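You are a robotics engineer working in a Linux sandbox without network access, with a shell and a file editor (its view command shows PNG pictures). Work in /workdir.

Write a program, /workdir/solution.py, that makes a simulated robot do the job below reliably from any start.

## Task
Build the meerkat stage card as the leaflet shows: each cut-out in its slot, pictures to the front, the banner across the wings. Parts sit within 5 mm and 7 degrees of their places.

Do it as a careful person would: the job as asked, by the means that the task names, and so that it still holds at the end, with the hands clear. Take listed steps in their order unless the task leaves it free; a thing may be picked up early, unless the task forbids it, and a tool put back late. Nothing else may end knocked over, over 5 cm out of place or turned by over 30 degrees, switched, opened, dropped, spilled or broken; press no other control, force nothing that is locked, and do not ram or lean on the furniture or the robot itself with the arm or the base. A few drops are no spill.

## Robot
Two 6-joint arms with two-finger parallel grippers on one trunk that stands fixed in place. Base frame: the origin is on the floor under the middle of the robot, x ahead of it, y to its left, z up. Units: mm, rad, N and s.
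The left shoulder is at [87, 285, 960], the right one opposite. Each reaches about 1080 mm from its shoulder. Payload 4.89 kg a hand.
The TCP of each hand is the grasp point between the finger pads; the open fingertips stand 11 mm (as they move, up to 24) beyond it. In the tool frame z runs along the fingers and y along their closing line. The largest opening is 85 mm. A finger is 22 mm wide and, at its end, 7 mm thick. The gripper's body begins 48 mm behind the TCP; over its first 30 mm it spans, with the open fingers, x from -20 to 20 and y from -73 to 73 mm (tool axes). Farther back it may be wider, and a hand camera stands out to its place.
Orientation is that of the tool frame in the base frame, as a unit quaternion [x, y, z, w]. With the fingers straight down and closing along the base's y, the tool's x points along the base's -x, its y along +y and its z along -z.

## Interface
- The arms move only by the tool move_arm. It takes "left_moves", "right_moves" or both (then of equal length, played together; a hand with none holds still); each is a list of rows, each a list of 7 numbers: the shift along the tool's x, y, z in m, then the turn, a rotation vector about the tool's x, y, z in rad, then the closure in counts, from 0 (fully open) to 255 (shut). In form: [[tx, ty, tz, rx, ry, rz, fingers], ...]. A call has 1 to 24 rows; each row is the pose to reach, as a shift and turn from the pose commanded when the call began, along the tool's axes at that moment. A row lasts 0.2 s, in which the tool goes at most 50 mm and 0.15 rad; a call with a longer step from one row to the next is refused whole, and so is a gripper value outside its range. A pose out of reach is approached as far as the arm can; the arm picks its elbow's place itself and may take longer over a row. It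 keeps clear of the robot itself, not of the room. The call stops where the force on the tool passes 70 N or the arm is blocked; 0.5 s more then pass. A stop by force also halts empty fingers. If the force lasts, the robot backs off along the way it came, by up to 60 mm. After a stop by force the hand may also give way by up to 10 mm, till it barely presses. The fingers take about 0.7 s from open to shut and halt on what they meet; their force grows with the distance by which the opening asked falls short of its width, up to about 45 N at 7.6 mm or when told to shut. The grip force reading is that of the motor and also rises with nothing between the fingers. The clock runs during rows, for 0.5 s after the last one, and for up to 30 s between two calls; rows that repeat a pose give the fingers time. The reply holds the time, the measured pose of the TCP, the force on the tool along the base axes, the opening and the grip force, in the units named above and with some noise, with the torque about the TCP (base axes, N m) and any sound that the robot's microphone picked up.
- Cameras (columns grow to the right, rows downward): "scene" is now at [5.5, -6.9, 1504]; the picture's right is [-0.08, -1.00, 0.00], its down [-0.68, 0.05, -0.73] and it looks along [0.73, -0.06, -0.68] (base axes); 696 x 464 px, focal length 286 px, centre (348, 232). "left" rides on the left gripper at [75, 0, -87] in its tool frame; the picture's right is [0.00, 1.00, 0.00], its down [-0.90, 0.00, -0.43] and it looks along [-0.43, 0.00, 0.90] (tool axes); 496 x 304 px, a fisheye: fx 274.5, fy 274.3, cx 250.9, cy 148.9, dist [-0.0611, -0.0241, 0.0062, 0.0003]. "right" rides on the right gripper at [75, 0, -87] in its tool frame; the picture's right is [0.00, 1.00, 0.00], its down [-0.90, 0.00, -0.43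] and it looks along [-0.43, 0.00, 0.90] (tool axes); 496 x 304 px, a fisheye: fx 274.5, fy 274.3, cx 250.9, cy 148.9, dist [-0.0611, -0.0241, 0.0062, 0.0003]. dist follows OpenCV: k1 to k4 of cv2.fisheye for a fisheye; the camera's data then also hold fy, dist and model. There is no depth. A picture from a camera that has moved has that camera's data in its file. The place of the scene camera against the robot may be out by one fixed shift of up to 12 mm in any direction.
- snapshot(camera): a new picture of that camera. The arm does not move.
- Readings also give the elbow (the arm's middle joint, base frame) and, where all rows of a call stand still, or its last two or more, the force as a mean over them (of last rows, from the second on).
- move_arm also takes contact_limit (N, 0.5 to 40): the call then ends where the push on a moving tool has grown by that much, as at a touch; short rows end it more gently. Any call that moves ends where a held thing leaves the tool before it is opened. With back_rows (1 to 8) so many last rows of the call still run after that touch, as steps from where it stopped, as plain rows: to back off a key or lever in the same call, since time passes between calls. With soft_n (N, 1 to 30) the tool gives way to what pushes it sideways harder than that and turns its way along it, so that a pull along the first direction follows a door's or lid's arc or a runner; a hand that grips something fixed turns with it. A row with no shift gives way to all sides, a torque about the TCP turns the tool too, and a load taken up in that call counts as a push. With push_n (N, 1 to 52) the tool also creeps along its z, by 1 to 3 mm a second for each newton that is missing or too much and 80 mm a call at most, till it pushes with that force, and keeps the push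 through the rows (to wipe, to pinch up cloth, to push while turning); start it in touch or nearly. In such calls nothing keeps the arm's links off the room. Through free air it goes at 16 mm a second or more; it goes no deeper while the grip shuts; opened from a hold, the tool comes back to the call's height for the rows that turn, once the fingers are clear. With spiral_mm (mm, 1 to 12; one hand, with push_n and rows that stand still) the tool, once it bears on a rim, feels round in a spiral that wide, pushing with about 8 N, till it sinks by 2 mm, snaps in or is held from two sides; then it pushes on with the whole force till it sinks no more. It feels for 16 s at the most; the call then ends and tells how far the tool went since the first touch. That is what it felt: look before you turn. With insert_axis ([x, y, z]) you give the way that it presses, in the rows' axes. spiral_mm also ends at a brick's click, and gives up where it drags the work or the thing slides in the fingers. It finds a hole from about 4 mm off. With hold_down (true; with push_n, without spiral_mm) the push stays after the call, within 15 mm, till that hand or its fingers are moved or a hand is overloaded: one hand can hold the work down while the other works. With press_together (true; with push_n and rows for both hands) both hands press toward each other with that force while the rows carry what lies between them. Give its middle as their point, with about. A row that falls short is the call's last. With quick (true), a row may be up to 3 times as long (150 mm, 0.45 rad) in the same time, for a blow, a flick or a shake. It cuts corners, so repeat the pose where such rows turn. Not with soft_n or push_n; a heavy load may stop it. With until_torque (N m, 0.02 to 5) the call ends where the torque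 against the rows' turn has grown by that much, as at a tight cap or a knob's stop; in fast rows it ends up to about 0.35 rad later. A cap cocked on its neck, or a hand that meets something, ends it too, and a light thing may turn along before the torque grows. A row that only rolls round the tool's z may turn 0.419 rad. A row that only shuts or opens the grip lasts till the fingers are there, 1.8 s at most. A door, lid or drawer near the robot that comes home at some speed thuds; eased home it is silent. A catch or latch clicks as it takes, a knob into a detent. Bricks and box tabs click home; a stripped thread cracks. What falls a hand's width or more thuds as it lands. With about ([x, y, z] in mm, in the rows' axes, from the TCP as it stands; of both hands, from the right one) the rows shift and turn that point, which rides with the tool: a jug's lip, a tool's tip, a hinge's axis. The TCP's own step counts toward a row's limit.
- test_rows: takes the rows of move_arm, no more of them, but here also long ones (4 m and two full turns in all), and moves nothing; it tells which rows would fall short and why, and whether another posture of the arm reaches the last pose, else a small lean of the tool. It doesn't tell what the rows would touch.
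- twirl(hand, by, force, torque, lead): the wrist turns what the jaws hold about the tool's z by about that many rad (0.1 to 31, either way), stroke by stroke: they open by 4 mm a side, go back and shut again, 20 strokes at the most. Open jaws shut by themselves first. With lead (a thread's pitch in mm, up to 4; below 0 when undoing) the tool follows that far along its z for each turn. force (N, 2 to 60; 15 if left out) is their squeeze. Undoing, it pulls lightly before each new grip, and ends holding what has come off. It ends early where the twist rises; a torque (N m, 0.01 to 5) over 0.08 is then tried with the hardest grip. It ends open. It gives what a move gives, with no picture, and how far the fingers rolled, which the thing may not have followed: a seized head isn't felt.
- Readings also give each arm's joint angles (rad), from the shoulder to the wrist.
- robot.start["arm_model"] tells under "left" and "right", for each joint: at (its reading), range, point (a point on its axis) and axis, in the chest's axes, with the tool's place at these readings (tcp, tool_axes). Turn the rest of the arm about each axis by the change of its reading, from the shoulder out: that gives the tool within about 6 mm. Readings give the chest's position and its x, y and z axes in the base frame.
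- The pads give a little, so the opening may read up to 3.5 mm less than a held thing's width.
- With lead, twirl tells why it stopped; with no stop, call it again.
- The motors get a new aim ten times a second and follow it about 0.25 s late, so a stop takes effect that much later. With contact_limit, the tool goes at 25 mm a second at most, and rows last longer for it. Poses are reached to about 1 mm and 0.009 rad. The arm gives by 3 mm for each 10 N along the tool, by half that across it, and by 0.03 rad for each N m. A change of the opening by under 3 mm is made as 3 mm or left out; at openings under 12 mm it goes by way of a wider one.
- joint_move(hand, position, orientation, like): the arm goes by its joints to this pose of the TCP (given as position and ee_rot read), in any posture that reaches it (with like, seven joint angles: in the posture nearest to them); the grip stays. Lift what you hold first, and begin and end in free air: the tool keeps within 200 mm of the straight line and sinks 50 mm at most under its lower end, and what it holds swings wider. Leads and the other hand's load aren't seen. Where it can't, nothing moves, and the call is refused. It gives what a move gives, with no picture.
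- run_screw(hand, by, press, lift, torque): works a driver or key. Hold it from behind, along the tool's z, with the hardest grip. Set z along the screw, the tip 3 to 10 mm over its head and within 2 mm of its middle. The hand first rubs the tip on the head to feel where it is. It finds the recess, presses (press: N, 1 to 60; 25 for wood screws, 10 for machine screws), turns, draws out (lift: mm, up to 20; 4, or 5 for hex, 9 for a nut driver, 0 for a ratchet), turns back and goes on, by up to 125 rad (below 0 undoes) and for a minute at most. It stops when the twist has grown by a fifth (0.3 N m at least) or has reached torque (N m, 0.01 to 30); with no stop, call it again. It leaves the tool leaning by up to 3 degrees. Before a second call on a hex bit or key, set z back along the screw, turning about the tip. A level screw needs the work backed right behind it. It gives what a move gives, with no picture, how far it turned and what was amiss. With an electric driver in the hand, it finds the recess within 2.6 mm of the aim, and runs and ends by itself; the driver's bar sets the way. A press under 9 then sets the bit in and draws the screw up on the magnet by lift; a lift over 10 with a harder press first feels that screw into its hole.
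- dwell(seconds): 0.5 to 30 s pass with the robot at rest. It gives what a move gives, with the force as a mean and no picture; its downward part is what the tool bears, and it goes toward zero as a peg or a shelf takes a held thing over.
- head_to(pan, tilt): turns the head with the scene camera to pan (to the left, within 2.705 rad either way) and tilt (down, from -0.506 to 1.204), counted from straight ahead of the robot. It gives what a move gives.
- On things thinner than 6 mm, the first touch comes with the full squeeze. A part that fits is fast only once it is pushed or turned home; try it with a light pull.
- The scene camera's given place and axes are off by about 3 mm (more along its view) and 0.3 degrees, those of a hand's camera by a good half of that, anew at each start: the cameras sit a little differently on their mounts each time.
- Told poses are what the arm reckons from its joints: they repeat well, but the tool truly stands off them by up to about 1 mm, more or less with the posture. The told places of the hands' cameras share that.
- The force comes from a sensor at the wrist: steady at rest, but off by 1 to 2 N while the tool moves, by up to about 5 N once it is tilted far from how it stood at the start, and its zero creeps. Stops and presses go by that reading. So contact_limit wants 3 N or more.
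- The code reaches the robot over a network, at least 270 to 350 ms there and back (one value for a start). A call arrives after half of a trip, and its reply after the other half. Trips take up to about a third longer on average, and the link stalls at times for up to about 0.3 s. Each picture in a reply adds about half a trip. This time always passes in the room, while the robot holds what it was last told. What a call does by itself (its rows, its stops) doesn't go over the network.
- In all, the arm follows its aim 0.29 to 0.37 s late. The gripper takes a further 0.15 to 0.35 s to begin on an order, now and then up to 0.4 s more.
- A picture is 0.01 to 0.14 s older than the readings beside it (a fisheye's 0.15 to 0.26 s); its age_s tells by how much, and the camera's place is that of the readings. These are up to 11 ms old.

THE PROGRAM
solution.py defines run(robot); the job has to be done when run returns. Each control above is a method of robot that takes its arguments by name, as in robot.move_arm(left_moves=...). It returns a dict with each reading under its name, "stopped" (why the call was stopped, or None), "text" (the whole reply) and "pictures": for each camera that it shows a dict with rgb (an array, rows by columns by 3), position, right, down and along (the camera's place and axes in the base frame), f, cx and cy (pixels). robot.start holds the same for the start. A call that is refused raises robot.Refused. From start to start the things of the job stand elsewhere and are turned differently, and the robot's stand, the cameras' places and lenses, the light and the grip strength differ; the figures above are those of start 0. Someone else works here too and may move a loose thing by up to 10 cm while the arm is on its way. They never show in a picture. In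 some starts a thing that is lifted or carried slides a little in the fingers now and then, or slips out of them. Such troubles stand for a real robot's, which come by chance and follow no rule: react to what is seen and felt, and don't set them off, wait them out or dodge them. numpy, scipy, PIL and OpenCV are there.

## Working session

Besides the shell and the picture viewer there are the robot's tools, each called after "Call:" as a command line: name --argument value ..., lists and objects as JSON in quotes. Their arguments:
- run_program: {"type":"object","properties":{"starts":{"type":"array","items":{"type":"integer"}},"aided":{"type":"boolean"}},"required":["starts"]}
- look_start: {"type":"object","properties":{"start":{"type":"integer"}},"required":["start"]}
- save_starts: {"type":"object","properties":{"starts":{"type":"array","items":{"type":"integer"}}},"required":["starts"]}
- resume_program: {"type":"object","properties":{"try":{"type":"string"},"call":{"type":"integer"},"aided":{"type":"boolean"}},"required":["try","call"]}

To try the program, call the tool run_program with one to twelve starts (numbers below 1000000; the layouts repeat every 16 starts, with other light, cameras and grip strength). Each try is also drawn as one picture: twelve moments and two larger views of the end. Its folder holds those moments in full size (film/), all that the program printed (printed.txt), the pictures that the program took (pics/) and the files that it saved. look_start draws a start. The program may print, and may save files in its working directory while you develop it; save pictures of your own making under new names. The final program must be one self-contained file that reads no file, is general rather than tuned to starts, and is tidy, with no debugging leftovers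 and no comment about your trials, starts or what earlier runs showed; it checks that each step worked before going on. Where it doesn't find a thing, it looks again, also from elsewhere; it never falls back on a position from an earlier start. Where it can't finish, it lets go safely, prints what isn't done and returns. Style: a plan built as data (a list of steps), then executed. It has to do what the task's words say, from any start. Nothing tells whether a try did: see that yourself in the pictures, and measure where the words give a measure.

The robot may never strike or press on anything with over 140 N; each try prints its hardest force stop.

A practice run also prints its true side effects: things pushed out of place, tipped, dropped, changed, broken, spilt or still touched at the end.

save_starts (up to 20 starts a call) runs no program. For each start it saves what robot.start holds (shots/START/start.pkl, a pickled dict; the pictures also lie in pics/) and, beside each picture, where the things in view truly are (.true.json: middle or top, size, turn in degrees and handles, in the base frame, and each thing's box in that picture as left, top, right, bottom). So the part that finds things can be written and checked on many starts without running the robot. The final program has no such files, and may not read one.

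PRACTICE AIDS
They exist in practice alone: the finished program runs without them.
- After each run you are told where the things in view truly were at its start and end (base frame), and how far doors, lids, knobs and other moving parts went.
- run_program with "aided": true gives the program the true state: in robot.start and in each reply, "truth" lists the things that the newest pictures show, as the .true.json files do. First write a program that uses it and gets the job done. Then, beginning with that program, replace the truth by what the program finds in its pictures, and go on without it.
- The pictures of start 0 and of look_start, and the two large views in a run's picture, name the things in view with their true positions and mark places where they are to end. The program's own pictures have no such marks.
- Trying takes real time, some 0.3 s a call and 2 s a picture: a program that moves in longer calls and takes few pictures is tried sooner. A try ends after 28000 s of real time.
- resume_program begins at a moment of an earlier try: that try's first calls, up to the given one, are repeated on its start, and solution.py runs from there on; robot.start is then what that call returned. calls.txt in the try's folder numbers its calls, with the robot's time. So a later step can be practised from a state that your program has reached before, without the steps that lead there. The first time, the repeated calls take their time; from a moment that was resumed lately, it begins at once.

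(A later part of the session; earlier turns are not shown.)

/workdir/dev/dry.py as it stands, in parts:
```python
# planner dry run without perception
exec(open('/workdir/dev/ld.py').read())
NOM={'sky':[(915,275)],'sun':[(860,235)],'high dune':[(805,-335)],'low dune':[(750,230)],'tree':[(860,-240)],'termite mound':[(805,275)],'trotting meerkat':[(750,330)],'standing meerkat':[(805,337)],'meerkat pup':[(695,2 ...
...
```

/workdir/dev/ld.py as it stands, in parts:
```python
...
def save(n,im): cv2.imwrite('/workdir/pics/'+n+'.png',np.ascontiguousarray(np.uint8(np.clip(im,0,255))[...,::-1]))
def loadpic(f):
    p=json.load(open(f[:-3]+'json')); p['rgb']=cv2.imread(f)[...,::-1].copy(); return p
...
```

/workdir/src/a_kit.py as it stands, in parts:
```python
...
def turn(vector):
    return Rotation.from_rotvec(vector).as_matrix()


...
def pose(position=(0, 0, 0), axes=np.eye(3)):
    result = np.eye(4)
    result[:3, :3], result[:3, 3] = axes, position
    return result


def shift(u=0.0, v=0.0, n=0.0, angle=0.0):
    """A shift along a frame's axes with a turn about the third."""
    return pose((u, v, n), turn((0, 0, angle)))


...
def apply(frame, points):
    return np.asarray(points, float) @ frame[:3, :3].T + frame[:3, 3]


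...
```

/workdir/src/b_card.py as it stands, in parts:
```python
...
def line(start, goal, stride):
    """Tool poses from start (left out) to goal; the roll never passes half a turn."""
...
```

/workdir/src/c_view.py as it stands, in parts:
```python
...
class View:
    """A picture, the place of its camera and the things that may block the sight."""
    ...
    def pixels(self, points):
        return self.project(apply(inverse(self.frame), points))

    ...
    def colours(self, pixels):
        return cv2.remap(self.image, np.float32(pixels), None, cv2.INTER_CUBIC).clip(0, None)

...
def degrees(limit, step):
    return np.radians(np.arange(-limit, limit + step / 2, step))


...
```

Call:
run_program --starts '[208,212,214,217]' --aided true

```text
start 208: the program ran to its end; ended at 1121 s after 347 calls; force stops 0; side effects: none; picture: runs/026_start208/film.png
truly, at the start (base frame, mm): sky panel middle [915.0, 275.0, 807.0], turned -90.0 degrees; sun cut-out middle [860.0, 235.0, 800.0], turned -90.0 degrees; high dune cut-out middle [805.0, -335.0, 777.0], turned -90.0 degrees; low dune cut-out middle [750.0, 230.0, 772.0], turned -90.0 degrees; tree cut-out middle [860.0, -240.0, 793.0], turned -90.0 degrees; termite mound cut-out middle [805.0, 275.0, 781.0], turned -90.0 degrees; trotting meerkat cut-out middle [750.0, 330.0, 777.0], turned -90.0 degrees; standing meerkat cut-out middle [805.0, 337.0, 790.0], turned -90.0 degrees; meerkat pup cut-out middle [695.0, 213.0, 771.0], turned -90.0 degrees; grass cut-out middle [695.0, 335.0, 762.0], turned -90.0 degrees; grass cut-out middle [805.0, -225.0, 762.0], turned -90.0 degrees; boulder cut-out middle [695.0, 275.0, 762.0], turned -90.0 degrees; aloe cut-out middle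 [805.0, 213.0, 768.0], turned -90.0 degrees; purple wing middle [860.0, 335.0, 811.0], turned -90.0 degrees; purple wing middle [860.0, -350.0, 811.0], turned -90.0 degrees; greeting banner middle [750.0, -295.0, 763.0], turned -90.0 degrees
truly, at the end (base frame, mm): sky panel middle [894.0, -13.0, 807.0], turned -86.0 degrees; sun cut-out middle [860.0, 235.0, 800.0], turned -90.0 degrees; high dune cut-out middle [805.0, -335.0, 777.0], turned -90.0 degrees; low dune cut-out middle [750.0, 230.0, 772.0], turned -90.0 degrees; tree cut-out middle [860.0, -240.0, 793.0], turned -90.0 degrees; termite mound cut-out middle [805.0, 275.0, 781.0], turned -90.0 degrees; trotting meerkat cut-out middle [750.0, 330.0, 777.0], turned -90.0 degrees; standing meerkat cut-out middle [805.0, 337.0, 790.0], turned -90.0 degrees; meerkat pup cut-out middle [695.0, 213.0, 771.0], turned -90.0 degrees; grass cut-out middle [695.0, 335.0, 762.0], turned -90.0 degrees; grass cut-out middle [805.0, -225.0, 762.0], turned -90.0 degrees; boulder cut-out middle [695.0, 275.0, 762.0], turned -90.0 degrees; aloe cut-out middle [805.0, 213.0, 768.0], turned -90.0 degrees; purple wing middle [860.0, 335.0, 811.0], turned -90.0 degrees; purple wing middle [860.0, -350.0, 811.0], turned -90.0 degrees; greeting banner middle [750.0, -295.0, 763.0], turned -90.0 degrees
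set up the sky: the sky slipped out of the fingers
set up the sky: the sky slipped out of the fingers
set up the sky: the fingers missed the sky
set up the sky: the fingers missed the sky
The stage card is built.

start 212: the program ran to its end; ended at 1070 s after 299 calls; force stops 0; side effects: none; picture: runs/026_start212/film.png
truly, at the start (base frame, mm): sky panel middle [965.0, 325.0, 807.0], turned -90.0 degrees; sun cut-out middle [910.0, 285.0, 800.0], turned -90.0 degrees; high dune cut-out middle [855.0, -285.0, 777.0], turned -90.0 degrees; low dune cut-out middle [800.0, 280.0, 772.0], turned -90.0 degrees; tree cut-out middle [910.0, -190.0, 793.0], turned -90.0 degrees; termite mound cut-out middle [855.0, 325.0, 781.0], turned -90.0 degrees; trotting meerkat cut-out middle [800.0, 380.0, 777.0], turned -90.0 degrees; standing meerkat cut-out middle [855.0, 387.0, 790.0], turned -90.0 degrees; meerkat pup cut-out middle [745.0, 263.0, 771.0], turned -90.0 degrees; grass cut-out middle [745.0, 385.0, 762.0], turned -90.0 degrees; grass cut-out middle [855.0, -175.0, 762.0], turned -90.0 degrees; boulder cut-out middle [745.0, 325.0, 762.0], turned -90.0 degrees; aloe cut-out middle [855.0, 263.0, 768.0], turned -90.0 degrees; purple wing middle [910.0, 385.0, 811.0], turned -90.0 degrees; purple wing middle [910.0, -300.0, 811.0], turned -90.0 degrees; greeting banner middle [800.0, -245.0, 763.0], turned -90.0 degrees
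truly, at the end (base frame, mm): sky panel middle [982.0, 198.0, 759.0], turned -121.0 degrees; sun cut-out middle [910.0, 285.0, 800.0], turned -90.0 degrees; high dune cut-out middle [855.0, -285.0, 777.0], turned -90.0 degrees; low dune cut-out middle [800.0, 280.0, 772.0], turned -90.0 degrees; tree cut-out middle [910.0, -190.0, 793.0], turned -90.0 degrees; termite mound cut-out middle [855.0, 325.0, 781.0], turned -90.0 degrees; trotting meerkat cut-out middle [800.0, 380.0, 777.0], turned -90.0 degrees; standing meerkat cut-out middle [855.0, 387.0, 790.0], turned -90.0 degrees; meerkat pup cut-out middle [745.0, 263.0, 771.0], turned -90.0 degrees; grass cut-out middle [745.0, 385.0, 762.0], turned -90.0 degrees; grass cut-out middle [855.0, -175.0, 762.0], turned -90.0 degrees; boulder cut-out middle [745.0, 325.0, 762.0], turned -90.0 degrees; aloe cut-out middle [855.0, 263.0, 768.0], turned -90.0 degrees; purple wing middle [910.0, 385.0, 811.0], turned -90.0 degrees; purple wing middle [910.0, -300.0, 811.0], turned -90.0 degrees; greeting banner middle [800.0, -245.0, 763.0], turned -90.0 degrees
set up the sky: the sky slipped out of the fingers
set up the sky: the sky slipped out of the fingers
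set up the sky: the left hand has no free way
set up the sky: the left hand has no free way
set up the sky: the left hand has no free way
set up the sky: the left hand has no free way
set up the sky: the left hand has no free way
set up the sky: the left hand has no free way
set up the sky: the left hand has no free way
set up the sky: the left hand has no free way
Not done: set up the sky; take the hands clear

start 214: the program ran to its end; ended at 1028 s after 307 calls; force stops 0; side effects: none; picture: runs/026_start214/film.png
truly, at the start (base frame, mm): sky panel middle [915.0, 225.0, 807.0], turned -90.0 degrees; sun cut-out middle [860.0, 185.0, 800.0], turned -90.0 degrees; high dune cut-out middle [805.0, -385.0, 777.0], turned -90.0 degrees; low dune cut-out middle [750.0, 180.0, 772.0], turned -90.0 degrees; tree cut-out middle [860.0, -290.0, 793.0], turned -90.0 degrees; termite mound cut-out middle [805.0, 225.0, 781.0], turned -90.0 degrees; trotting meerkat cut-out middle [750.0, 280.0, 777.0], turned -90.0 degrees; standing meerkat cut-out middle [805.0, 287.0, 790.0], turned -90.0 degrees; meerkat pup cut-out middle [695.0, 163.0, 771.0], turned -90.0 degrees; grass cut-out middle [695.0, 285.0, 762.0], turned -90.0 degrees; grass cut-out middle [805.0, -275.0, 762.0], turned -90.0 degrees; boulder cut-out middle [695.0, 225.0, 762.0], turned -90.0 degrees; aloe cut-out middle [805.0, 163.0, 768.0], turned -90.0 degrees; purple wing middle [860.0, 285.0, 811.0], turned -90.0 degrees; purple wing middle [860.0, -400.0, 811.0], turned -90.0 degrees; greeting banner middle [750.0, -345.0, 763.0], turned -90.0 degrees
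truly, at the end (base frame, mm): sky panel middle [898.0, 111.0, 759.0], turned -128.0 degrees; sun cut-out middle [860.0, 185.0, 800.0], turned -90.0 degrees; high dune cut-out middle [805.0, -385.0, 777.0], turned -90.0 degrees; low dune cut-out middle [750.0, 180.0, 772.0], turned -90.0 degrees; tree cut-out middle [860.0, -290.0, 793.0], turned -90.0 degrees; termite mound cut-out middle [805.0, 225.0, 781.0], turned -90.0 degrees; trotting meerkat cut-out middle [750.0, 280.0, 777.0], turned -90.0 degrees; standing meerkat cut-out middle [805.0, 287.0, 790.0], turned -90.0 degrees; meerkat pup cut-out middle [695.0, 163.0, 771.0], turned -90.0 degrees; grass cut-out middle [695.0, 285.0, 762.0], turned -90.0 degrees; grass cut-out middle [805.0, -275.0, 762.0], turned -90.0 degrees; boulder cut-out middle [695.0, 225.0, 762.0], turned -90.0 degrees; aloe cut-out middle [805.0, 163.0, 768.0], turned -90.0 degrees; purple wing middle [860.0, 285.0, 811.0], turned -90.0 degrees; purple wing middle [860.0, -400.0, 811.0], turned -90.0 degrees; greeting banner middle [750.0, -345.0, 763.0], turned -90.0 degrees
set up the sky: the sky slipped out of the fingers
set up the sky: the left hand has no free way
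set up the sky: the left hand has no free way
set up the sky: the left hand has no free way
set up the sky: the left hand has no free way
set up the sky: the left hand has no free way
set up the sky: the left hand has no free way
set up the sky: the left hand has no free way
set up the sky: the left hand has no free way
set up the sky: the left hand has no free way
Not done: set up the sky; take the hands clear

start 217: the program ran to its end; ended at 528 s after 180 calls; force stops 0; side effects: none; picture: runs/026_start217/film.png
truly, at the start (base frame, mm): sky panel middle [965.0, 275.0, 807.0], turned -90.0 degrees; sun cut-out middle [910.0, 235.0, 800.0], turned -90.0 degrees; high dune cut-out middle [855.0, -335.0, 777.0], turned -90.0 degrees; low dune cut-out middle [800.0, 230.0, 772.0], turned -90.0 degrees; tree cut-out middle [910.0, -240.0, 793.0], turned -90.0 degrees; termite mound cut-out middle [855.0, 275.0, 781.0], turned -90.0 degrees; trotting meerkat cut-out middle [800.0, 330.0, 777.0], turned -90.0 degrees; standing meerkat cut-out middle [855.0, 337.0, 790.0], turned -90.0 degrees; meerkat pup cut-out middle [745.0, 213.0, 771.0], turned -90.0 degrees; grass cut-out middle [745.0, 335.0, 762.0], turned -90.0 degrees; grass cut-out middle [855.0, -225.0, 762.0], turned -90.0 degrees; boulder cut-out middle [745.0, 275.0, 762.0], turned -90.0 degrees; aloe cut-out middle [855.0, 213.0, 768.0], turned -90.0 degrees; purple wing middle [910.0, 335.0, 811.0], turned -90.0 degrees; purple wing middle [910.0, -350.0, 811.0], turned -90.0 degrees; greeting banner middle [800.0, -295.0, 763.0], turned -90.0 degrees
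truly, at the end (base frame, mm): sky panel middle [950.0, 0.0, 807.0], turned -90.0 degrees; sun cut-out middle [910.0, 235.0, 800.0], turned -90.0 degrees; high dune cut-out middle [855.0, -335.0, 777.0], turned -90.0 degrees; low dune cut-out middle [800.0, 230.0, 772.0], turned -90.0 degrees; tree cut-out middle [910.0, -240.0, 793.0], turned -90.0 degrees; termite mound cut-out middle [855.0, 275.0, 781.0], turned -90.0 degrees; trotting meerkat cut-out middle [800.0, 330.0, 777.0], turned -90.0 degrees; standing meerkat cut-out middle [855.0, 337.0, 790.0], turned -90.0 degrees; meerkat pup cut-out middle [745.0, 213.0, 771.0], turned -90.0 degrees; grass cut-out middle [745.0, 335.0, 762.0], turned -90.0 degrees; grass cut-out middle [855.0, -225.0, 762.0], turned -90.0 degrees; boulder cut-out middle [745.0, 275.0, 762.0], turned -90.0 degrees; aloe cut-out middle [855.0, 213.0, 768.0], turned -90.0 degrees; purple wing middle [910.0, 335.0, 811.0], turned -90.0 degrees; purple wing middle [910.0, -350.0, 811.0], turned -90.0 degrees; greeting banner middle [800.0, -295.0, 763.0], turned -90.0 degrees
set up the sky: the sky slipped out of the fingers
The stage card is built.
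```

```bash
cd /workdir && python3 dev/res.py 026 | sed -E 's/\*\*[0-9]+ guess [^*]*//g; s/\([0-9.]+ -?[0-9]+ -?[0-9]+ -?[0-9]+\) ?//g' | cut -c1-1300; grep -n "rescue" runs/026_start217/dev.txt runs/026_start208/dev.txt | cut -c1-200; grep -A8 "rescue" runs/026_start217/dev.txt | cut -c1-200
```

```text
# 026_start208 [341 1107s 
  sky: <51 take l 30> **57 sabotage sky **60 T:sky slipped out of the fingers **86 true [[[902, 4.0, 817], -90, 7]] **98 rescue width 3.0 tip -1 fingers [-0.17 -0.89 -0.43] tips [-89 42 0. ] <98 take l 120> <104 pass r 10> **105 T:sky slipped out of the fingers **131 true [[[858, -13, 817], -84, 7]] **155 true [[[858, -13, 817], -84, 7]] **179 true [[[858, -13, 817], -84, 7]] **204 true [[[858, -13, 817], -84, 7]] **204 rescue width 3.0 tip 0 fingers [ 0.07 -0.72 -0.69] tips [ 6.71 -4.49 0. ] <204 take l 140> **211 T:fingers missed the sky **237 t
# 026_start212 [295 1048s 
  sky: <51 take l 40> **57 T:sky slipped out of the fingers <71 take l 40> **76 sabotage sky **79 T:sky slipped out of the fingers **105 true [[[982, 198, 759], -121, 90]] **106 T:left hand has no free way **132 true [[[982, 198, 759], -121, 90]] **133 T:left hand has no free way **159 true [[[982, 198, 759], -121, 90]] **160 T:left hand has no free way **186 true [[[982, 198, 759], -121, 90]] **187 T:left hand has no free way **213 true [[[982, 198, 759], -121, 90]] **214 T:left hand has no free way **240 true [[[982, 198, 759], -121, 90]] **241 T:left hand has no free way **267 true [[[9
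# 026_start214 [303 1019s 
  sky: <51 take l 40> **57 sabotage sky **60 T:sky slipped out of the fingers **86 true [[[898, 111, 759], -128, 90]] **87 T:left hand has no free way **113 true [[[898, 111, 759], -128, 90]] **114 T:left hand has no free way **140 true [[[898, 111, 759], -128, 90]] **141 T:left hand has no free way **167 true [[[898, 111, 759], -128, 90]] **168 T:left hand has no free way **194 true [[[898, 111, 759], -128, 90]] **195 T:left hand has no free way **221 true [[[898, 111, 759], -128, 90]] **222 T:left hand has no free way **248 true [[[898, 111, 759], -1
# 026_start217 [174 513s 
  sky: <51 take l 50> **57 sabotage sky **60 T:sky slipped out of the fingers **98 true [[[952, 11, 817], -90, 7]] **122 true [[[952, 11, 817], -90, 7]] **146 true [[[952, 11, 817], -90, 7]] **146 rescue width 3.0 tip 1 fingers [-0.07 0.11 -0.99] tips [ -1.48 100 0. ] <146 take r 0> <152 pass l 60> v0 
runs/026_start217/dev.txt:121:[146 417s] !! rescue width 3.0 tip 1 fingers [-0.07  0.11 -0.99] tips [ -1.48 100.16   0.  ]
runs/026_start208/dev.txt:87:[98 253s] !! rescue width 3.0 tip -1 fingers [-0.17 -0.89 -0.43] tips [-89.97  42.17   0.  ]
runs/026_start208/dev.txt:169:[204 627s] !! rescue width 3.0 tip 0 fingers [ 0.07 -0.72 -0.69] tips [ 6.71 -4.49  0.  ]
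runs/026_start208/dev.txt:232:[285 914s] !! rescue width 3.0 tip -1 fingers [ 0.72 -0.7   0.  ] tips [ 69.91 108.93   0.  ]
runs/026_start208/dev.txt:265:[322 1044s] !! rescue width 3.0 tip 0 fingers [ 0.01 -0.56 -0.83] tips [  9.59 102.58   0.  ]
[146 417s] !! rescue width 3.0 tip 1 fingers [-0.07  0.11 -0.99] tips [ -1.48 100.16   0.  ]
[146 417s] == take sky right lean 0 tips [ -1.5 100.2] cam 1.0 merit -5.51
      mv l 18 [ 558.5  450.2 1047.7] err [-1.5  0.2 -2.2  2.  -6.   4. ] f [ 0.4  0.  -0.3] gap 85.1  
      mv r 1 [ 559.8 -449.9 1049.9] err [ 0.7 -0.3 -0.2  0.   0.   0. ] f [ 1.  -0.1 -0.3] gap 20.5  
      mv r 19 [925.8   0.5 926.8] err [ 0.3 -0.7 -1.2 -1.7  0.7 -6.2] f [ 1.8 -0.7  0. ] gap 20.5  
      mv r 11 [946.5   5.6 887.8] err [ 0.6  0.2 -0.3 -3.2 -0.   0.7] f [ 2.3 -0.5  0.4] gap 20.5 {'contact_limit': 8} 
      mv r 1 [945.9   5.5 888.1] err [-0.6 -0.1  0.3  1.3  7.5  0.7] f [-0.2 -0.4 -0.1] gap 8.4  
      mv r 7 [946.    4.8 917.2] err [ 0.1 -0.7 -0.1 -0.3 -5.9  1.1] f [ 1.5 -0.7 -0.7] gap 3.3  
[152 457s] == pass sky left lean 60 tips [-39.3 106.5] cam 1.0 merit -3.48
```

```bash
cd /workdir && python3 dev/res.py 026_start217 | cut -c1-1500; sed -n 55,130p runs/026_start208/dev.txt | grep -v " mv " | cut -c1-150;  cat dev/v3.py
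```

```text
# 026_start217 [174 513s 
  sky: <51 take l 50> **57 sabotage sky **60 T:sky slipped out of the fingers (0.19 30 4 -6) (0.81 -17 10 -112) **74 guess 0.18 0.29 [1087 103 813] [0.06 0.98 0.18] (0.27 30 26 2) (0.83 -16 11 -112) **86 guess 0.1 0.71 [897 222 759] [ 0. -0. -1.] **98 guess 0.13 0.72 [929 254 759] [ 0. 0. -1.] **98 true [[[952, 11, 817], -90, 7]] (0.21 31 25 27) (0.83 -17 10 -113) **110 guess 0.19 0.69 [929 255 759] [-0. 0. -1.] **122 guess 0.16 0.67 [929 255 759] [-0. 0. -1.] **122 true [[[952, 11, 817], -90, 7]] (0.25 30 15 232) (0.76 -17 11 -113) **134 guess 0.31 0.73 [951 11 818] [-0.1 0.99 0.08] **146 guess 0.29 0.73 [951 11 817] [-0.11 0.99 0.07] **146 true [[[952, 11, 817], -90, 7]] **146 rescue width 3.0 tip 1 fingers [-0.07 0.11 -0.99] tips [ -1.48 100 0. ] <146 take r 0> <152 pass l 60> (0.94 -1 -4 -0) (0.95 0 1 -10) v0 (0.64 0 1 3)
[57 130s] !! sabotage sky
[60 136s] TROUBLE the sky slipped out of the fingers
[74 169s] card sky 0.1 0.29 [-3.33 35.43  0.04 20.6  -0.   -4.62]
[74 169s] card sky 0.4 0.71 [  -9.63   10.71   -0.28  -72.39    2.53 -104.05]
[74 169s] !! guess 0.37 0.67 [1012.74  107.18  801.53] [ 0.01 -0.86 -0.51]
[86 207s] !! guess 0.34 0.64 [1011.91  106.95  801.56] [ 0.01 -0.86 -0.5 ]
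[86 207s] !! true [[[902.0, 4.0, 817.0], -90.0, 7]]
[98 253s] card sky 0.07 0.43 [ -0.81  24.22  -0.02 -27.65   0.48  -2.96]
[98 253s] card sky 0.52 0.8 [  -9.34   10.87   -0.22  -66.52    3.49 -102.44]
[98 253s] !! guess 0.21 0.26 [914.41  97.2  824.53] [-0.01  0.99  0.14]
[98 253s] !! rescue width 3.0 tip -1 fingers [-0.17 -0.89 -0.43] tips [-89.97  42.17   0.  ]
[98 253s] == take sky left lean 120 tips [-90.   42.2] cam -1.0 merit -13.47
[104 289s] == pass sky right lean 10 tips [ 1.1 92.9] cam 1.0 merit 0.55
[105 296s] TROUBLE the sky slipped out of the fingers
[119 328s] card sky 0.06 0.37 [-10.79  33.79  -0.17  27.68   0.     5.68]
[119 328s] card sky 0.26 0.29 [ 30.8  -39.     0.13 -29.62  -0.52  13.14]
[119 328s] !! guess 0.24 0.54 [922.77  90.37 817.3 ] [-0.03 -0.87 -0.5 ]
[131 367s] !! guess 0.25 0.56 [924.71  91.54 814.95] [-0.06 -0.85 -0.53]
[131 367s] !! true [[[858.0, -13.0, 817.0], -84.0, 7]]
[143 412s] card sky 0.06 0.37 [ 8.34 24.71  0.11  2.4   0.08 97.39]
[143 412s] card sky 0.26 0.33 [ 11.48 -30.53   0.07   9.44  -0.    -2.12]
[143 412s] !! guess 0.36 0.58 [921.51  89.46 817.01] [-0.03 -0.88 -0.47]
# python3 dev/v3.py run key [key...] : crops of kept search views round the truth
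exec(open('/workdir/dev/fs.py').read())
rows=[]
for a in sys.argv[1:]:
    run,key,*H=a.split(':'); H=int(H[0]) if H else 90
    views,name,spot,pl,racks,parts,tr=kept(run+'*',key+'*'); t=truth_of(tr,name,spot); c=np.array(t['centre'],float) if t else np.r_[spot,760]
    row=[]
    for v in views[:6]:
        q=np.int32(np.clip(v.pixels(c),(H,H),(496-H,304-H)))
        row.append(cv2.resize(np.uint8(v.image[q[1]-H:q[1]+H,q[0]-H:q[0]+H])[::-1,::-1],(240,240),interpolation=cv2.INTER_CUBIC))
    while len(row)<6: row.append(row[0]*0)
    rows.append(np.hstack(row))
save('a',np.vstack(rows))
```

View /workdir/runs/026_start208/film.png

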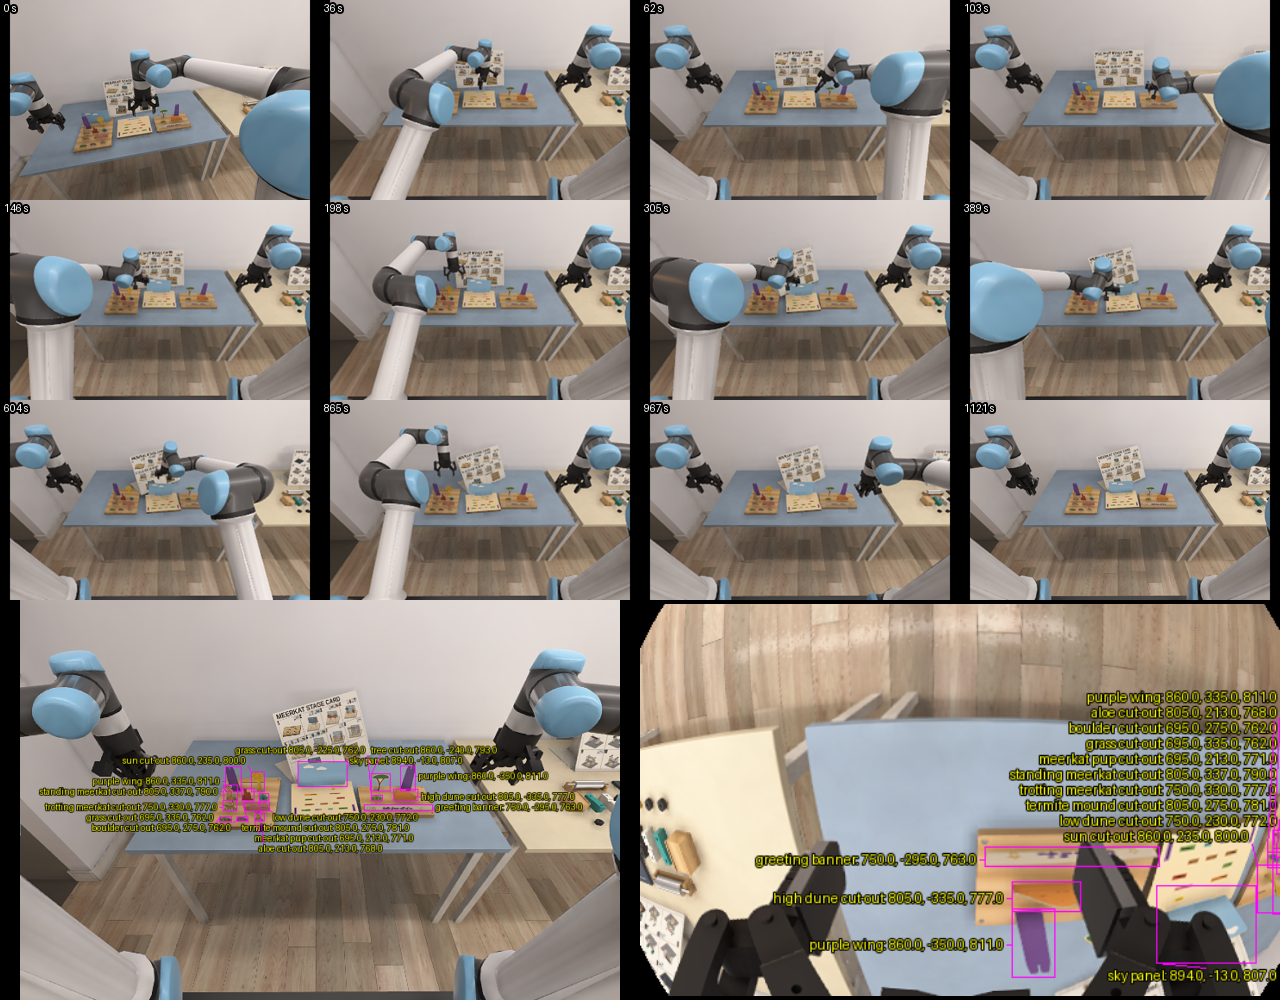

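```bash
cd /workdir && sed -n 86,100p runs/026_start208/dev.txt | cut -c1-260; echo; sed -n 168,180p runs/026_start208/dev.txt | cut -c1-260; sed -n 231,242p runs/026_start208/dev.txt | cut -c1-260; ls runs/026_start208 runs/026_start208/film; python3 dev/v3.py 026_start208:074:140 026_start208:086:140 026_start208:119:140
```

```text
[98 253s] !! guess 0.21 0.26 [914.41  97.2  824.53] [-0.01  0.99  0.14]
[98 253s] !! rescue width 3.0 tip -1 fingers [-0.17 -0.89 -0.43] tips [-89.97  42.17   0.  ]
[98 253s] == take sky left lean 120 tips [-90.   42.2] cam -1.0 merit -13.47
      mv l 1 [729.5  63.1 943.5] err [ 0.2  0.4  0.3 -0.8  2.1 -0.6] f [-0.2  1.6  0.3] gap 19.9  
      mv l 24 [988.  245.3 857.7] err [ 0.3 -0.5 -1.1 -3.5  3.3 -2. ] f [-0.9  2.8 -2.2] gap 19.9  
      mv l 3 [988.  245.2 848.7] err [ 0.3 -0.6 -0.1 -3.5  3.3 -2. ] f [-1.6  2.9 -1.9] gap 19.9  
      mv l 11 [1000.9  213.8  820.5] err [-0.1  0.5 -0.1  4.1 -3.3 -3.7] f [-0.9  2.4 -2.6] gap 19.9 {'contact_limit': 8} 
      mv l 1 [1000.8  213.9  820.4] err [-0.1  0.1 -0.1 -0.1  5.3  0.6] f [-0.8  2.7 -2.7] gap 7.6  
      mv l 16 [999.9 213.7 902.4] err [-0.9 -0.2 -0.2  0.2 -1.8  2.8] f [-1.4  2.4 -3.9] gap 5.7  
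[104 289s] == pass sky right lean 10 tips [ 1.1 92.9] cam 1.0 merit 0.55
      mv l 24 [802.5 114.9 963.8] err [ 106.7   52.6  -34.    90.6 -801.1 -462.4] f [-2.2  2.3 -2.3] gap 0.0  stopped in row 15 (left hand): the held thing left the tool; the commanded pose is now the
[105 296s] TROUBLE the sky slipped out of the fingers
      mv l 5 [ 802.5  115.1 1014.1] err [0.  0.2 0.3 0.  0.  0. ] f [-1.6  2.6 -2.6] gap 0.0  
      mv l 15 [761.   66.7 934.9] err [ 0.  -0.3  0.   1.6  0.3  2.4] f [ 0.   1.7 -0.4] gap 0.0  
      mv l 1 [761.   66.8 935. ] err [ 0.   0.1  0.1 -2.  -0.  -0.4] f [ 0.   1.7 -0.4] gap 84.8  

[204 627s] !! true [[[858.0, -13.0, 817.0], -84.0, 7]]
[204 627s] !! rescue width 3.0 tip 0 fingers [ 0.07 -0.72 -0.69] tips [ 6.71 -4.49  0.  ]
[204 627s] == take sky left lean 140 tips [ 6.7 -4.5] cam -1.0 merit 0.08
      mv r 17 [ 557.7 -448.5 1048.6] err [-2.4  1.5 -1.5  4.  -2.  -4. ] f [ 0.4  1.3 -0.8] gap 85.3  
      mv l 1 [ 560.5  449.8 1050.9] err [-0.2  0.  -0.5  2.   0.  -0. ] f [-0.3  0.5 -0.3] gap 12.8  
      mv l 17 [944.  148.8 909.8] err [-1.1 -1.2 -0.  -1.4  1.  -0.3] f [-2.   2.5 -1.9] gap 12.4  
      mv l 11 [948.8 118.5 879.4] err [ 0.6  0.9  0.6 -1.4  1.  -0.3] f [-1.2  3.3 -2. ] gap 12.8 {'contact_limit': 8} 
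      mv l 1 [948.8 118.5 879.5] err [0.  0.  0.1 0.  0.  0. ] f [-1.   3.2 -1.8] gap 0.0  
      mv l 1 [948.8 118.6 879.5] err [0.  0.1 0.  0.  0.  0. ] f [-0.9  2.6 -1.8] gap 12.8  
      mv l 8 [945.1 149.7 910. ] err [ 0.  -0.3  0.2 -1.4  1.  -0.3] f [-1.7  1.7 -2.1] gap 12.8  
[211 670s] TROUBLE the fingers missed the sky
      mv l 5 [945.2 149.5 959.8] err [ 0.1 -0.2 -0.2  0.   0.   0. ] f [-1.5  3.  -3.5] gap 12.8  
      mv l 15 [783.6  90.6 934.9] err [ 0.2 -0.1  0.   2.4 -1.7 -1.6] f [ 0.6  1.5 -1.3] gap 12.8  
[285 914s] !! true [[[858.0, -13.0, 817.0], -84.0, 7]]
[285 914s] !! rescue width 3.0 tip -1 fingers [ 0.72 -0.7   0.  ] tips [ 69.91 108.93   0.  ]
[285 914s] == take sky right lean -40 tips [ 69.9 108.9] cam 1.0 merit -14.01
      mv l 17 [ 559.1  448.9 1050. ] err [-1.  -1.1 -0.1 -2.   0.   2. ] f [ 0.1  1.3 -0.7] gap 85.3  
      mv r 1 [ 557.8 -448.1 1048.6] err [0.1 0.4 0.  0.  0.  0. ] f [ 0.6  0.8 -0.4] gap 19.9  
      mv r 24 [641.2  15.2 844.2] err [ 0.5 -1.  -1.4 -0.8  3.6 -4.3] f [ 3.6  1.  -1. ] gap 19.9  
      mv r 8 [660.9 132.2 795.3] err [-0.5 -0.1  0.5 -4.5 -6.9  5.1] f [ 4.2  0.5 -1.4] gap 19.9  
      mv r 12 [687.7 107.4 772. ] err [-1.4  2.   0.4  3.2  2.8 -1.3] f [ 2.8  5.6 -0.1] gap 19.9 {'contact_limit': 8} 
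      mv r 1 [688.3 107.1 774.6] err [ 0.6 -0.3  2.6  0.7 -1.6  0.9] f [1.8 4.  4.5] gap 0.0  
      mv r 1 [688.3 107.1 774.6] err [ 0.   0.   0.  -0.7  1.6 -0.9] f [ 4.2  1.1 -1.2] gap 19.9  
      mv r 8 [661.8 131.  791.9] err [ 0.4 -1.3 -2.9  3.2  2.8 -1.3] f [ 4.   0.9 -1.2] gap 19.9  
[293 959s] TROUBLE the fingers missed the sky
runs/026_start208:
calls.txt
dev.txt
film
film.png
k_074_search.pkl
k_086_second.pkl
k_098_search.pkl
k_119_search.pkl
k_131_second.pkl
k_143_search.pkl
k_155_second.pkl
k_167_search.pkl
k_179_second.pkl
k_192_search.pkl
k_204_second.pkl
k_225_search.pkl
k_237_second.pkl
k_249_search.pkl
k_261_second.pkl
k_273_search.pkl
k_285_second.pkl
k_308_search.pkl
k_322_second.pkl
pics
printed.txt
solution.py

runs/026_start208/film:
00_0s.png
01_36s.png
02_62s.png
03_103s.png
04_146s.png
05_198s.png
06_305s.png
07_389s.png
08_604s.png
09_865s.png
10_967s.png
11_1121s.png
```

View /workdir/pics/a.png

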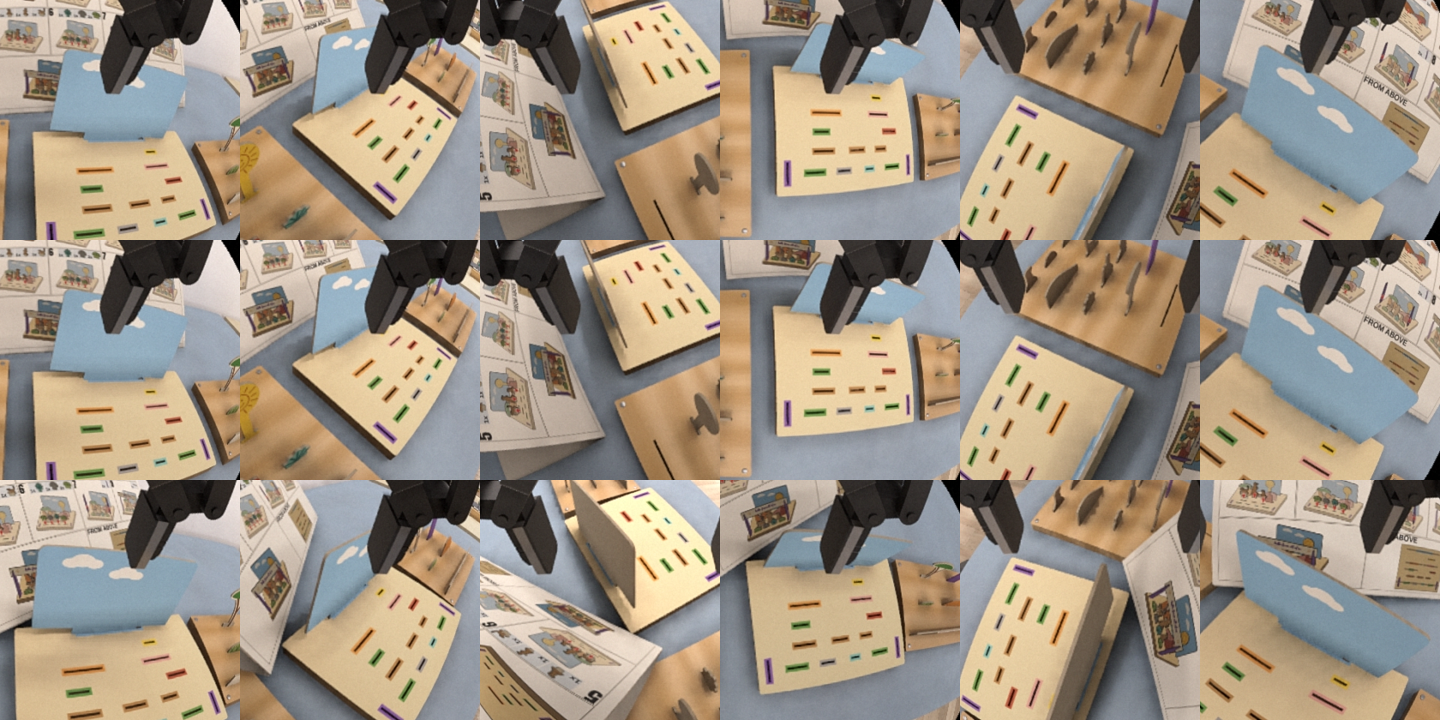

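```bash
cd /workdir && ls shots | tr '\n' ' '; python3 - <<'E'
exec(open('/workdir/dev/ld.py').read())
import os
ims=[]
runs=sorted(glob.glob('runs/02[3-6]*'))
for d in runs[:16]:
    f=sorted(glob.glob(d+'/pics/*scene.png'))[-1]; p=loadpic(f); v=View(p)
    # rectify onto the table plane
    X,Y=np.meshgrid(np.arange(1300,660,-2.5),np.arange(420,-420,-2.5),indexing='ij')
    im=np.uint8(v.colours(v.pixels(np.dstack([X,Y,0*X+740]))).clip(0,255)).copy()
    for x in (950,1000,1050,1100): cv2.line(im,(0,int((1300-x)/2.5)),(20,int((1300-x)/2.5)),(255,0,0))
    cv2.putText(im,d[5:],(2,250),0,0.45,(255,0,0)); ims.append(im)
save('a',np.vstack([np.hstack(ims[k:k+4]) for k in range(0,16,4)]))
E
```

```text
0 1 10 11 12 13 14 15 2 3 4 5 6 7 8 9 
```

View /workdir/pics/a.png

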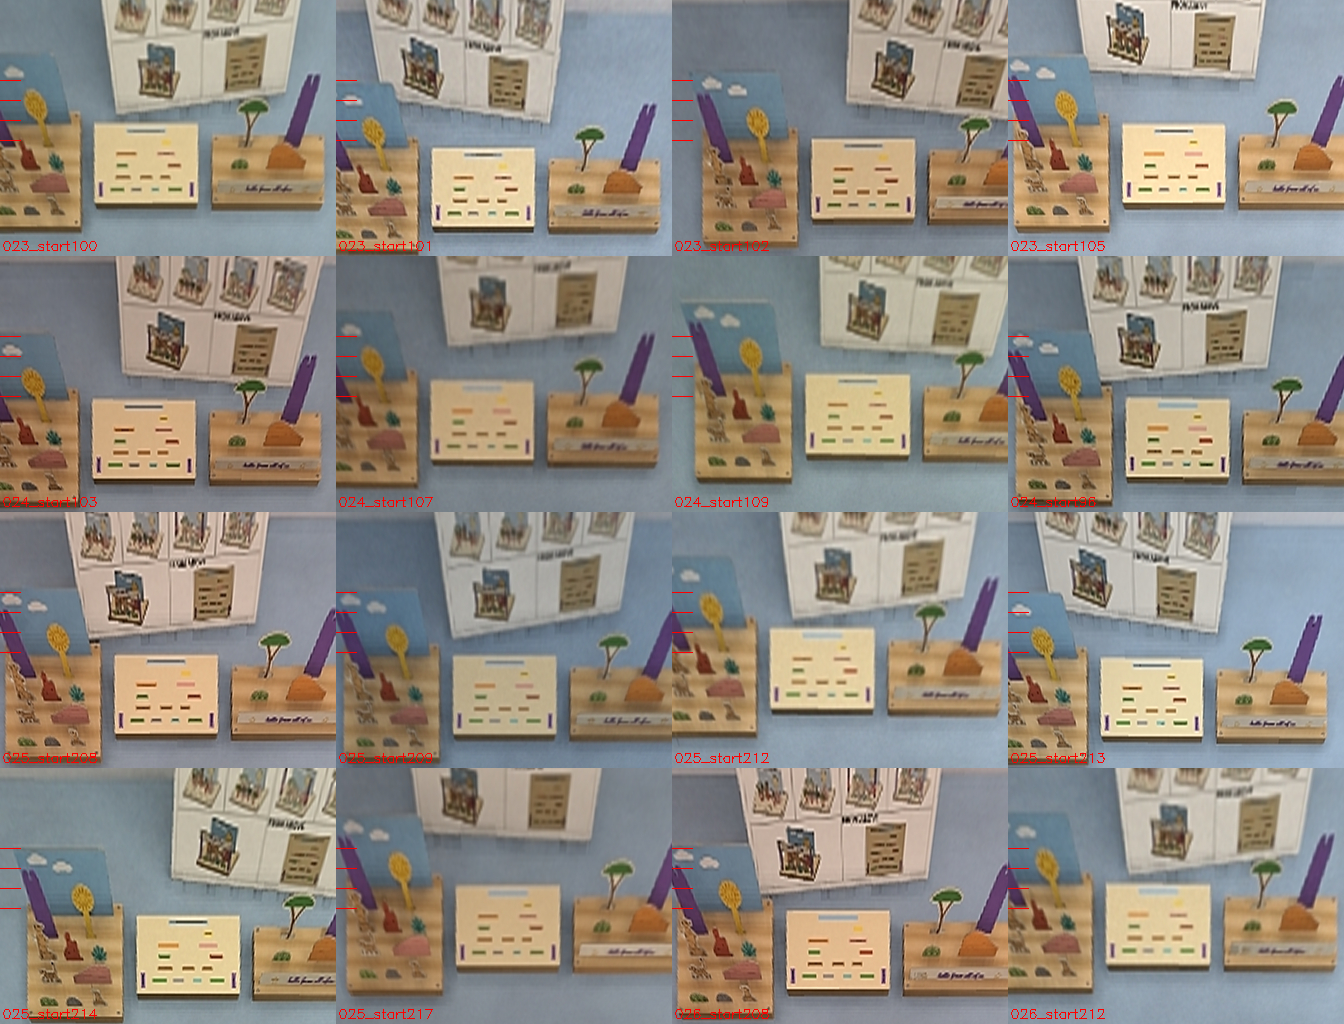

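```bash
cd /workdir && python3 - <<'E'
exec(open('/workdir/dev/ld.py').read())
f=sorted(glob.glob('runs/024_start96/pics/*scene.png'))[-1]; p=loadpic(f); print(p['position'])
im=cv2.resize(p['rgb'][100:260,270:450],None,fx=5,fy=5,interpolation=cv2.INTER_CUBIC)
f=sorted(glob.glob('runs/024_start103/pics/*scene.png'))[-1]; p=loadpic(f)
im2=cv2.resize(p['rgb'][100:260,290:470],None,fx=5,fy=5,interpolation=cv2.INTER_CUBIC)
save('a',np.hstack([im,im2]))
E
```

```text
[5.6, 0.1, 1503.8]
```

View /workdir/pics/a.png

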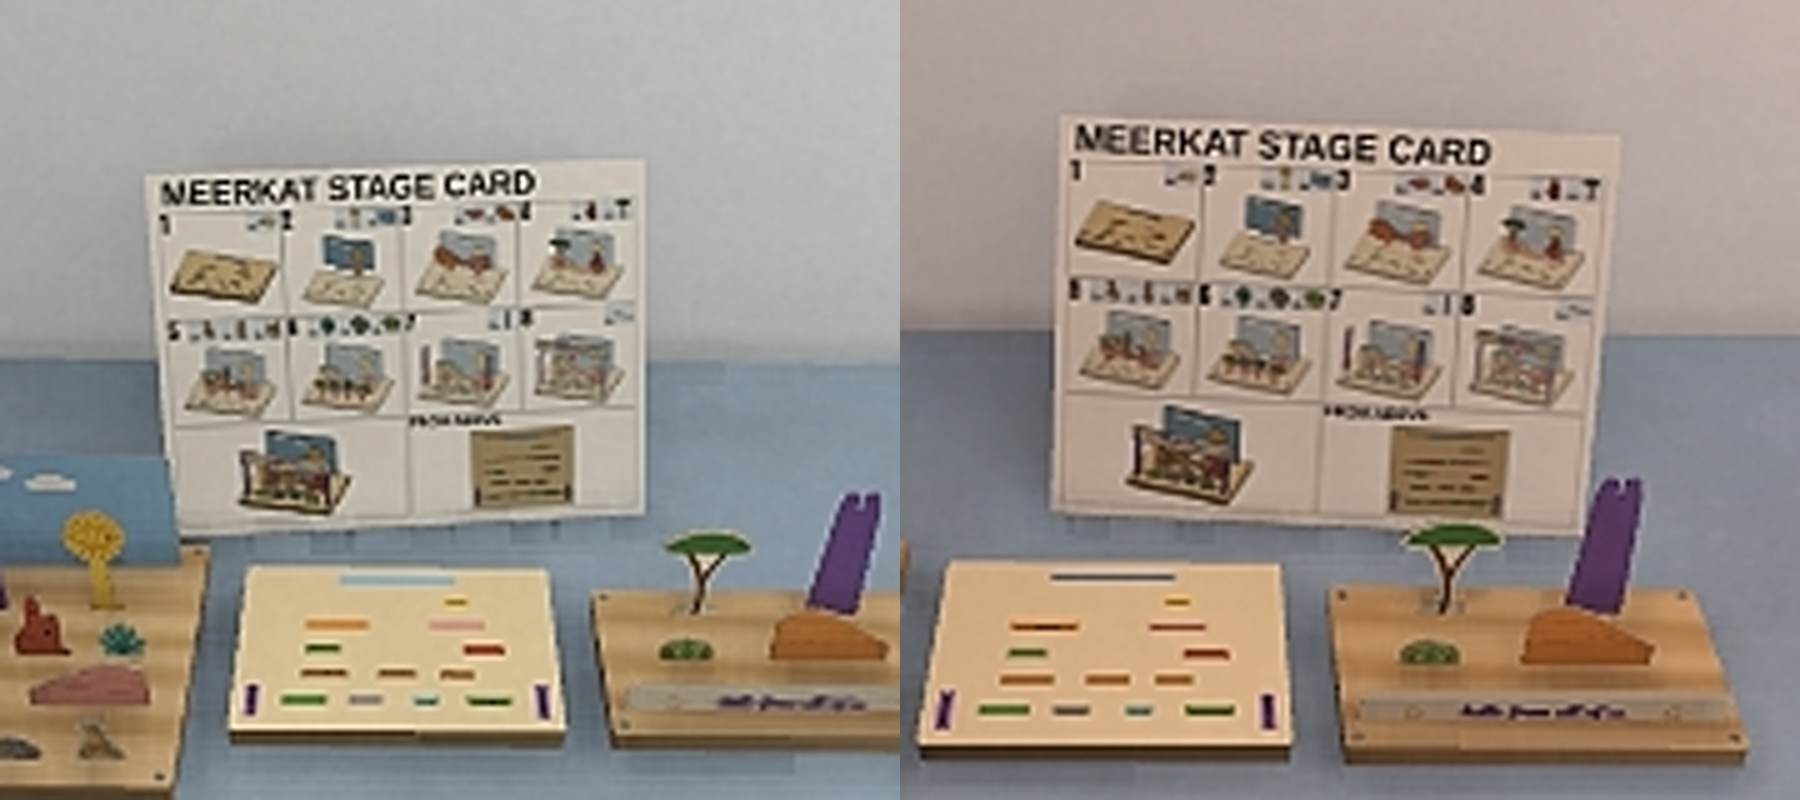

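```bash
cd /workdir && python3 - <<'E'
exec(open('/workdir/dev/ld.py').read())
from scipy.optimize import least_squares
for run,x0,C in (('024_start96',270,[(147,175),(645,160),(645,513),(178,537)]),('024_start103',290,[(160,115),(720,136),(680,534),(150,511)])):
    v=View(loadpic(sorted(glob.glob('runs/%s/pics/*scene.png'%run))[-1])); Q=(np.array(C)+.5)/5-.5+(x0,100)
    def f(x):
        fr=shift(x[0],x[1],740,x[2]-np.pi/2)@pose(axes=turn((np.pi/2-x[3],0,0))); w,h=x[4:]
        return (v.pixels(apply(fr,[(-w/2,h,0),(w/2,h,0),(w/2,0,0),(-w/2,0,0)]))-Q).ravel()
    r=least_squares(f,[1000,0,0,.5,400,300]); print(r.x,np.degrees(r.x[2:4]),r.fun)
E
```

```text
[1005.05  -17.83    0.09    0.51  421.52  304.06] [ 4.87 29.19] [ 0.26  0.26  0.08 -0.29 -0.09  0.   -0.26  0.02]
[992.36 -96.18  -0.08   0.53 424.05 302.92] [-4.57 30.24] [-0.18  0.17 -0.13 -0.18  0.13  0.33  0.2  -0.32]
```

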